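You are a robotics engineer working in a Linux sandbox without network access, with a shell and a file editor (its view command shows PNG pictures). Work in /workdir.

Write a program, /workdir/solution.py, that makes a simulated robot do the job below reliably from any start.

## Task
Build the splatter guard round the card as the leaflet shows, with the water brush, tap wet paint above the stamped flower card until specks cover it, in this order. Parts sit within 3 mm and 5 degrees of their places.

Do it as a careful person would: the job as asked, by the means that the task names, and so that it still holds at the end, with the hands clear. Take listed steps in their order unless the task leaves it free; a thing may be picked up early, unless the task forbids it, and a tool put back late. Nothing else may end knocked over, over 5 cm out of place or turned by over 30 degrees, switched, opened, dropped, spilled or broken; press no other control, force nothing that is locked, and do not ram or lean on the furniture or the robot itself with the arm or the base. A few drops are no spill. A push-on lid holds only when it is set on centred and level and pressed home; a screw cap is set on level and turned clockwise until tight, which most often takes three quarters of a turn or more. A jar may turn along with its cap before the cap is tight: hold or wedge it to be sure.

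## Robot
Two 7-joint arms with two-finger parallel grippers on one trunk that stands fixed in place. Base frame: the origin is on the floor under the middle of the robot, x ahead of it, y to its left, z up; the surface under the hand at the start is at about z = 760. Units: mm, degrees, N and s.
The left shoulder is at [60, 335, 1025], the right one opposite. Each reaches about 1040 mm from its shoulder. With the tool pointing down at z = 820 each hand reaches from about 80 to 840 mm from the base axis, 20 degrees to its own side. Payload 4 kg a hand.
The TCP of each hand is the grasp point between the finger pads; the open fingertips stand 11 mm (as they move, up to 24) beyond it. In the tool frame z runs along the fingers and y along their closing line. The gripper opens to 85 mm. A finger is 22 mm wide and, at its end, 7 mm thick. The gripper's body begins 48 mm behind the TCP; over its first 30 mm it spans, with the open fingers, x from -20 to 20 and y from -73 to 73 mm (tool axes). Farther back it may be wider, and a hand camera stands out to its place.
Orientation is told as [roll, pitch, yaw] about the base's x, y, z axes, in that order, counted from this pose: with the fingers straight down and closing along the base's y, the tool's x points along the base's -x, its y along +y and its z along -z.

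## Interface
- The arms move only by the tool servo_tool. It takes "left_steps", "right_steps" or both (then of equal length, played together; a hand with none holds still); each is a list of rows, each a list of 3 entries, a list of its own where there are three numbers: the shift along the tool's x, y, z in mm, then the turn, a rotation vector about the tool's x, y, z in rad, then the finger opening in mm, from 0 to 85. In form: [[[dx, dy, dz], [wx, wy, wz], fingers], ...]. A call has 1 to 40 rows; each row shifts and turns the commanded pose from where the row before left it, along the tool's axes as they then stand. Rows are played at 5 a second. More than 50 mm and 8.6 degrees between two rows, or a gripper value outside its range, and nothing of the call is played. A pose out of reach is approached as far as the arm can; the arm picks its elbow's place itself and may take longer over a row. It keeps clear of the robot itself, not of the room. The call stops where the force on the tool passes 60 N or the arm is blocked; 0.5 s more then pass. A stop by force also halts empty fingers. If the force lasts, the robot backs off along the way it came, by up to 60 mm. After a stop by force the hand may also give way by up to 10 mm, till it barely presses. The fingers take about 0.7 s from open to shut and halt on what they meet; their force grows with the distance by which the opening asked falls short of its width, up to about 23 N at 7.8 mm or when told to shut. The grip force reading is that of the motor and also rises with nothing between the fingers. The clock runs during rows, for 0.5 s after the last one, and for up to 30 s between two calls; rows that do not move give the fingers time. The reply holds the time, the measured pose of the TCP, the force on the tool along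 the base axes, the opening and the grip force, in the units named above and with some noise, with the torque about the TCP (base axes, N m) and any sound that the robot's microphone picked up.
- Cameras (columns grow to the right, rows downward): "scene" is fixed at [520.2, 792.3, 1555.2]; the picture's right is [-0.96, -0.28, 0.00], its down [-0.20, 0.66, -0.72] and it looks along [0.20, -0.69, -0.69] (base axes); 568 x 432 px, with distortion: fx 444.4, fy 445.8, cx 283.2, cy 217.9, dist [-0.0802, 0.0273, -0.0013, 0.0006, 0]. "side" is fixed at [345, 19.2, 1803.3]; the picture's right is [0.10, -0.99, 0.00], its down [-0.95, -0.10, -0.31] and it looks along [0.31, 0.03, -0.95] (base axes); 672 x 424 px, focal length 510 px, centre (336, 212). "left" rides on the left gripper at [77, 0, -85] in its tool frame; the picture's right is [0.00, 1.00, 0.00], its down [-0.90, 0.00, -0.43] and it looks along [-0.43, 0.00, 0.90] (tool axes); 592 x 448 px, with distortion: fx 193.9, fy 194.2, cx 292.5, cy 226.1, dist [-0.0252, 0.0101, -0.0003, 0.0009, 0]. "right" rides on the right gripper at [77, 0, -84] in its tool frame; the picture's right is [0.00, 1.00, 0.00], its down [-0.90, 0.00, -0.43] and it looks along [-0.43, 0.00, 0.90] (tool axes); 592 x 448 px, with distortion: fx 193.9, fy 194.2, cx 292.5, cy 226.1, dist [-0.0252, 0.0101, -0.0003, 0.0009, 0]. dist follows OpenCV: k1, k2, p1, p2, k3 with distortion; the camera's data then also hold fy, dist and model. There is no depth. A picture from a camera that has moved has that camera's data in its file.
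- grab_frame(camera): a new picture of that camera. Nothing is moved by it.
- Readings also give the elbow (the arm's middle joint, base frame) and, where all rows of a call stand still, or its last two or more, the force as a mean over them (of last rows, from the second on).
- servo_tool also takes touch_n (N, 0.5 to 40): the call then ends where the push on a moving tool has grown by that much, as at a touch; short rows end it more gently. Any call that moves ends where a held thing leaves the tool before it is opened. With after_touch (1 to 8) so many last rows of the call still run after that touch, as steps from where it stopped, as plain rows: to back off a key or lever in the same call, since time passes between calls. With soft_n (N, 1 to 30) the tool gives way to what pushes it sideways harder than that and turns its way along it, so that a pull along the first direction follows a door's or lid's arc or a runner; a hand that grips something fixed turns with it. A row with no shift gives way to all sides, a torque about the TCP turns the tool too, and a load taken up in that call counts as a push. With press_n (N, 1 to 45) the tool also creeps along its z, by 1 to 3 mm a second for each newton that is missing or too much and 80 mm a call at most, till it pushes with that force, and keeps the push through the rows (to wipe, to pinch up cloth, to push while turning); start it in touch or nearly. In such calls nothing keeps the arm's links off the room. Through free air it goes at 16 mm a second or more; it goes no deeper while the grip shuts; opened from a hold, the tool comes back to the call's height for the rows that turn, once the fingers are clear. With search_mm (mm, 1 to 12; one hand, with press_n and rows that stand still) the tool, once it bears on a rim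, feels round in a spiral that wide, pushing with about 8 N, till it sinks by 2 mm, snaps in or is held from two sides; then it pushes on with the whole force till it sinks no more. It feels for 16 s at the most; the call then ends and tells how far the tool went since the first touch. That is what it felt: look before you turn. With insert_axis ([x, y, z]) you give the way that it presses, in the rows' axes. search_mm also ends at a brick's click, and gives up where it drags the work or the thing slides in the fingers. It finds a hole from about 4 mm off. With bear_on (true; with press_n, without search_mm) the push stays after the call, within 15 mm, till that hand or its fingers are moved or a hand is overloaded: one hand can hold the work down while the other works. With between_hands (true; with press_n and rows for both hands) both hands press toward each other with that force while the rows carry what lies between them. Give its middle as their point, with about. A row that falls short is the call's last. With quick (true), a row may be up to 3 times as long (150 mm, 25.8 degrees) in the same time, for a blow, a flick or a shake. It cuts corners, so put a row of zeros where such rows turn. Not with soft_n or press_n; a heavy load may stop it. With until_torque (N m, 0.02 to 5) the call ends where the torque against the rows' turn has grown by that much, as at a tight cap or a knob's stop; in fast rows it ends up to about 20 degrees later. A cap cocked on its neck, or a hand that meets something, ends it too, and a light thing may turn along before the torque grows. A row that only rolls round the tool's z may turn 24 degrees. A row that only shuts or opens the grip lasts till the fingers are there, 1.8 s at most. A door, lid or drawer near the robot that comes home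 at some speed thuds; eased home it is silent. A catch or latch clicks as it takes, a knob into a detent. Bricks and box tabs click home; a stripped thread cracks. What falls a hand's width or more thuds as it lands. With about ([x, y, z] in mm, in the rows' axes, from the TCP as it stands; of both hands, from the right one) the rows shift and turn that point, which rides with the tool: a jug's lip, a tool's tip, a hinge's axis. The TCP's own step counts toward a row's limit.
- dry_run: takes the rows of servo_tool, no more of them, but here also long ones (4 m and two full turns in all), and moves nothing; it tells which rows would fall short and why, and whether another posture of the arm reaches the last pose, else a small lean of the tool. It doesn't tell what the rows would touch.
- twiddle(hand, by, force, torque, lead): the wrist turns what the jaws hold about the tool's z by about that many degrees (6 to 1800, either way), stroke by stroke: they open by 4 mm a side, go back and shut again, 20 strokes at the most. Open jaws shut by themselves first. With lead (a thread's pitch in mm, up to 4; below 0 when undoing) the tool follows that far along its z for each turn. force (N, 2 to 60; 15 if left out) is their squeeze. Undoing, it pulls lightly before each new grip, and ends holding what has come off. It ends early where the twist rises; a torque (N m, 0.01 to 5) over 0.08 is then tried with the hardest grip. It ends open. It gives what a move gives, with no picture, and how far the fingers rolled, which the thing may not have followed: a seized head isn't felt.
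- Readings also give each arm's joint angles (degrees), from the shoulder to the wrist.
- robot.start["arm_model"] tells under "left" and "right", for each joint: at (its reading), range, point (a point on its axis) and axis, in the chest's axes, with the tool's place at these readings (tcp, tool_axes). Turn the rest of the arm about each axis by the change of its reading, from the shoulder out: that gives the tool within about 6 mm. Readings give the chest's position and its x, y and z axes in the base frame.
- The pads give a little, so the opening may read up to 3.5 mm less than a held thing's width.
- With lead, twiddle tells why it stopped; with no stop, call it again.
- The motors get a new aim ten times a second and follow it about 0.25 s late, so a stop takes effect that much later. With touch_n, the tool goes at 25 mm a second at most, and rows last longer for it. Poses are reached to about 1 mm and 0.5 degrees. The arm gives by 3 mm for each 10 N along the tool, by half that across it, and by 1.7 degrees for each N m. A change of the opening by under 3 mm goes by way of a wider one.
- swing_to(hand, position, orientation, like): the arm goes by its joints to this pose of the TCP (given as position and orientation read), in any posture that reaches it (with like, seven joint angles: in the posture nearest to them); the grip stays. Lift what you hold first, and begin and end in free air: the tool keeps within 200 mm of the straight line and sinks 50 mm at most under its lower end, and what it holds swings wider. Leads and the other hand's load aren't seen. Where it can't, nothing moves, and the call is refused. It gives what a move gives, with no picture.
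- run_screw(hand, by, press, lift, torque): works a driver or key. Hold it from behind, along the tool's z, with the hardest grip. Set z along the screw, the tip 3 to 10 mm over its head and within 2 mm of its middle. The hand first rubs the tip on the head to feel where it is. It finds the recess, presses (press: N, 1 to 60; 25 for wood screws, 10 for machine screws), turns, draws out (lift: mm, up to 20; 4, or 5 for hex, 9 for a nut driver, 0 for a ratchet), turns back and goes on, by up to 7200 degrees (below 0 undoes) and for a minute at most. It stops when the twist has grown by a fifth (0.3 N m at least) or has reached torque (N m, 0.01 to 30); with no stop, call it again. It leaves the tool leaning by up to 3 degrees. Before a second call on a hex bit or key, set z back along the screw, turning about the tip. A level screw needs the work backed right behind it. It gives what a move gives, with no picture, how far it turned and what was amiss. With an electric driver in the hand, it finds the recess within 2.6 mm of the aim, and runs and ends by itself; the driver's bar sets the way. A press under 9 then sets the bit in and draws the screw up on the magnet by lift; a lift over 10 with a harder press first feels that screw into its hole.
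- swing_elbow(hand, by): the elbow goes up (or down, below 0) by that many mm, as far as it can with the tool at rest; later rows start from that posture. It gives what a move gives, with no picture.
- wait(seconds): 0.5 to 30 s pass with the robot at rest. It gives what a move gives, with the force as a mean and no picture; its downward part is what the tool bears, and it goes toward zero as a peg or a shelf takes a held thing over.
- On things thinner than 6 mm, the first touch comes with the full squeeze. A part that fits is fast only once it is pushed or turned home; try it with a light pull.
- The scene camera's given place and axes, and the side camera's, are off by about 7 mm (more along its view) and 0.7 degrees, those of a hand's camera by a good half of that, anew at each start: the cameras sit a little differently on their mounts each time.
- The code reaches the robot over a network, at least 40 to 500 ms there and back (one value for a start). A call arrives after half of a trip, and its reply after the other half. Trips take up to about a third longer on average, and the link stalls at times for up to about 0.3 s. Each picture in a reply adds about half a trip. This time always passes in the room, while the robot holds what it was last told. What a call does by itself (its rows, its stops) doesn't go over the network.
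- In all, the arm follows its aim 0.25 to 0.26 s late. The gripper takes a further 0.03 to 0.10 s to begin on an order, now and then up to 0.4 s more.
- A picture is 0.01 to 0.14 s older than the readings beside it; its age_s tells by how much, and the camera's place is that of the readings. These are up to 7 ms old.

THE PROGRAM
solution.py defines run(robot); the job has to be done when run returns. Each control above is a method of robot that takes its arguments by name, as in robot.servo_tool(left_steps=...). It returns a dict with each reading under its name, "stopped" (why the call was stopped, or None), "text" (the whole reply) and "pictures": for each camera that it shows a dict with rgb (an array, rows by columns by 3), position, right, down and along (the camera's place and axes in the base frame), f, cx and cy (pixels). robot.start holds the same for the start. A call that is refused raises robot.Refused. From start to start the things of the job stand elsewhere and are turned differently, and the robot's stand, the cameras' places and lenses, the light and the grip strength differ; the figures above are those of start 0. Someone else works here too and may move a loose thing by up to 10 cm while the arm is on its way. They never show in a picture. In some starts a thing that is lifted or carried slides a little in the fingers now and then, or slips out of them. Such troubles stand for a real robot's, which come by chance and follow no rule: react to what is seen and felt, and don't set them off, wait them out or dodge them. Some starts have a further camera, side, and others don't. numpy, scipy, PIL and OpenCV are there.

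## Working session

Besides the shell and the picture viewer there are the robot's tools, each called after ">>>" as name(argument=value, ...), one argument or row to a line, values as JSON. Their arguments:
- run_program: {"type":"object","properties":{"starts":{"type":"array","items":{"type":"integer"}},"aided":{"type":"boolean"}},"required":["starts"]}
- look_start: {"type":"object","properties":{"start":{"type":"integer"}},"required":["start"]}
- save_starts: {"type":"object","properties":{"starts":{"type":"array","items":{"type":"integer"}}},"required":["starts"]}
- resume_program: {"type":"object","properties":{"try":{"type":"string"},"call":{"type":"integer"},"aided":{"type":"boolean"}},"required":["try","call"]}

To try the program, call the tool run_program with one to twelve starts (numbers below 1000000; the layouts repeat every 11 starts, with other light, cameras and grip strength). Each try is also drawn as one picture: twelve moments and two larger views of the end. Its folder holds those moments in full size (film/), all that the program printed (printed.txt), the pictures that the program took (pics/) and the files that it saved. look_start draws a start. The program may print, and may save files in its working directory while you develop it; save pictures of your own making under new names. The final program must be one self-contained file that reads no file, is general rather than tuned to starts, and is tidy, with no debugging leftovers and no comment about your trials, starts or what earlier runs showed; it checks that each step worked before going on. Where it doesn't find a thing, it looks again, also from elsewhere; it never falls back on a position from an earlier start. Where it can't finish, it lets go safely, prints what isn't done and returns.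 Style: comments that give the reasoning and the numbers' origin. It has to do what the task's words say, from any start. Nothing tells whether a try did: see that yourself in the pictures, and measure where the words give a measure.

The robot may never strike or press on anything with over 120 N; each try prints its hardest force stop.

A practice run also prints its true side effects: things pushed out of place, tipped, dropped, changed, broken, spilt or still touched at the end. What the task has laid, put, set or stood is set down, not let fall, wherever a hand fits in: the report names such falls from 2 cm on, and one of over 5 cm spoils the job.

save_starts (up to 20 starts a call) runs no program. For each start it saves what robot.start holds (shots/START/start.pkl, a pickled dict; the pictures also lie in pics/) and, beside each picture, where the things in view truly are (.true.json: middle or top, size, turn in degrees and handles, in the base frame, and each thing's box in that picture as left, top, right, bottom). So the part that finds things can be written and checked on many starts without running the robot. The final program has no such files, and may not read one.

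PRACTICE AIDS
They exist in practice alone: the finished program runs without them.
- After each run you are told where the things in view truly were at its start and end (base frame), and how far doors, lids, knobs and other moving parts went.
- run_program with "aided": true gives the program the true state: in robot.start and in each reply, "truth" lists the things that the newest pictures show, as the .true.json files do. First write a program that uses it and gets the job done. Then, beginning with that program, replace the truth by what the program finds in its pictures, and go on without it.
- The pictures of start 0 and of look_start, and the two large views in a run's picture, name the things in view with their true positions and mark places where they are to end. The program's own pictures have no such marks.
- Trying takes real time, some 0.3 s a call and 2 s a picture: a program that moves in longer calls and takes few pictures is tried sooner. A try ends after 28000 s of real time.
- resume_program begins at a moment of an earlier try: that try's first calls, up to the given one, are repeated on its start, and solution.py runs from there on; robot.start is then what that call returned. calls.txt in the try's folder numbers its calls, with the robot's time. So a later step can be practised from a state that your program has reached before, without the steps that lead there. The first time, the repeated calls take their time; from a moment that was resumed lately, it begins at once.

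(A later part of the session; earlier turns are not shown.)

```bash
cd /workdir && cmp solution.py old/final_105.py && echo same && timeout 60 python3 dev/final_cards.py 105; ls -la view/a.png
```

```text
same
-rw-r--r-- 1 agent agent 2851489 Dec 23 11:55 view/a.png
```

View /workdir/view/a.png

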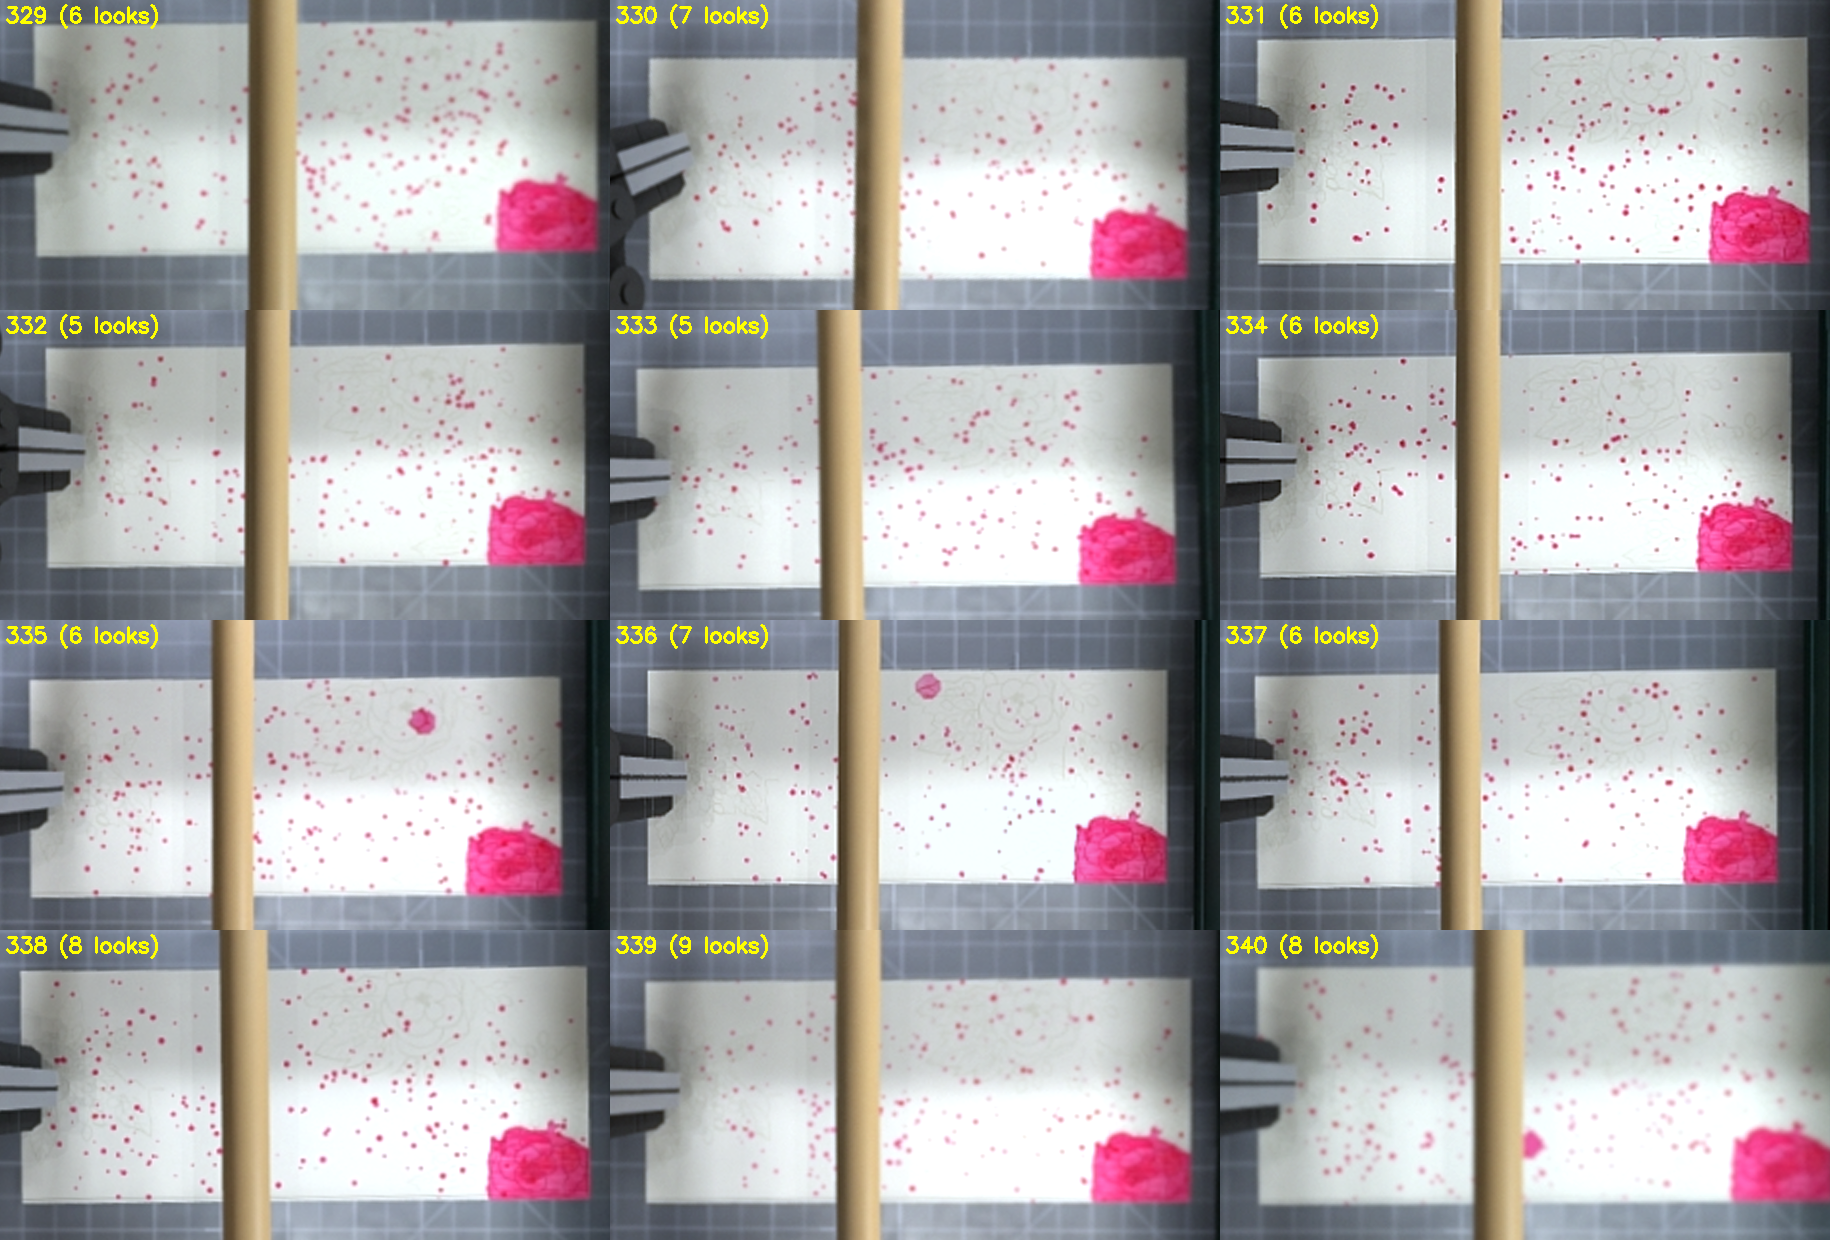

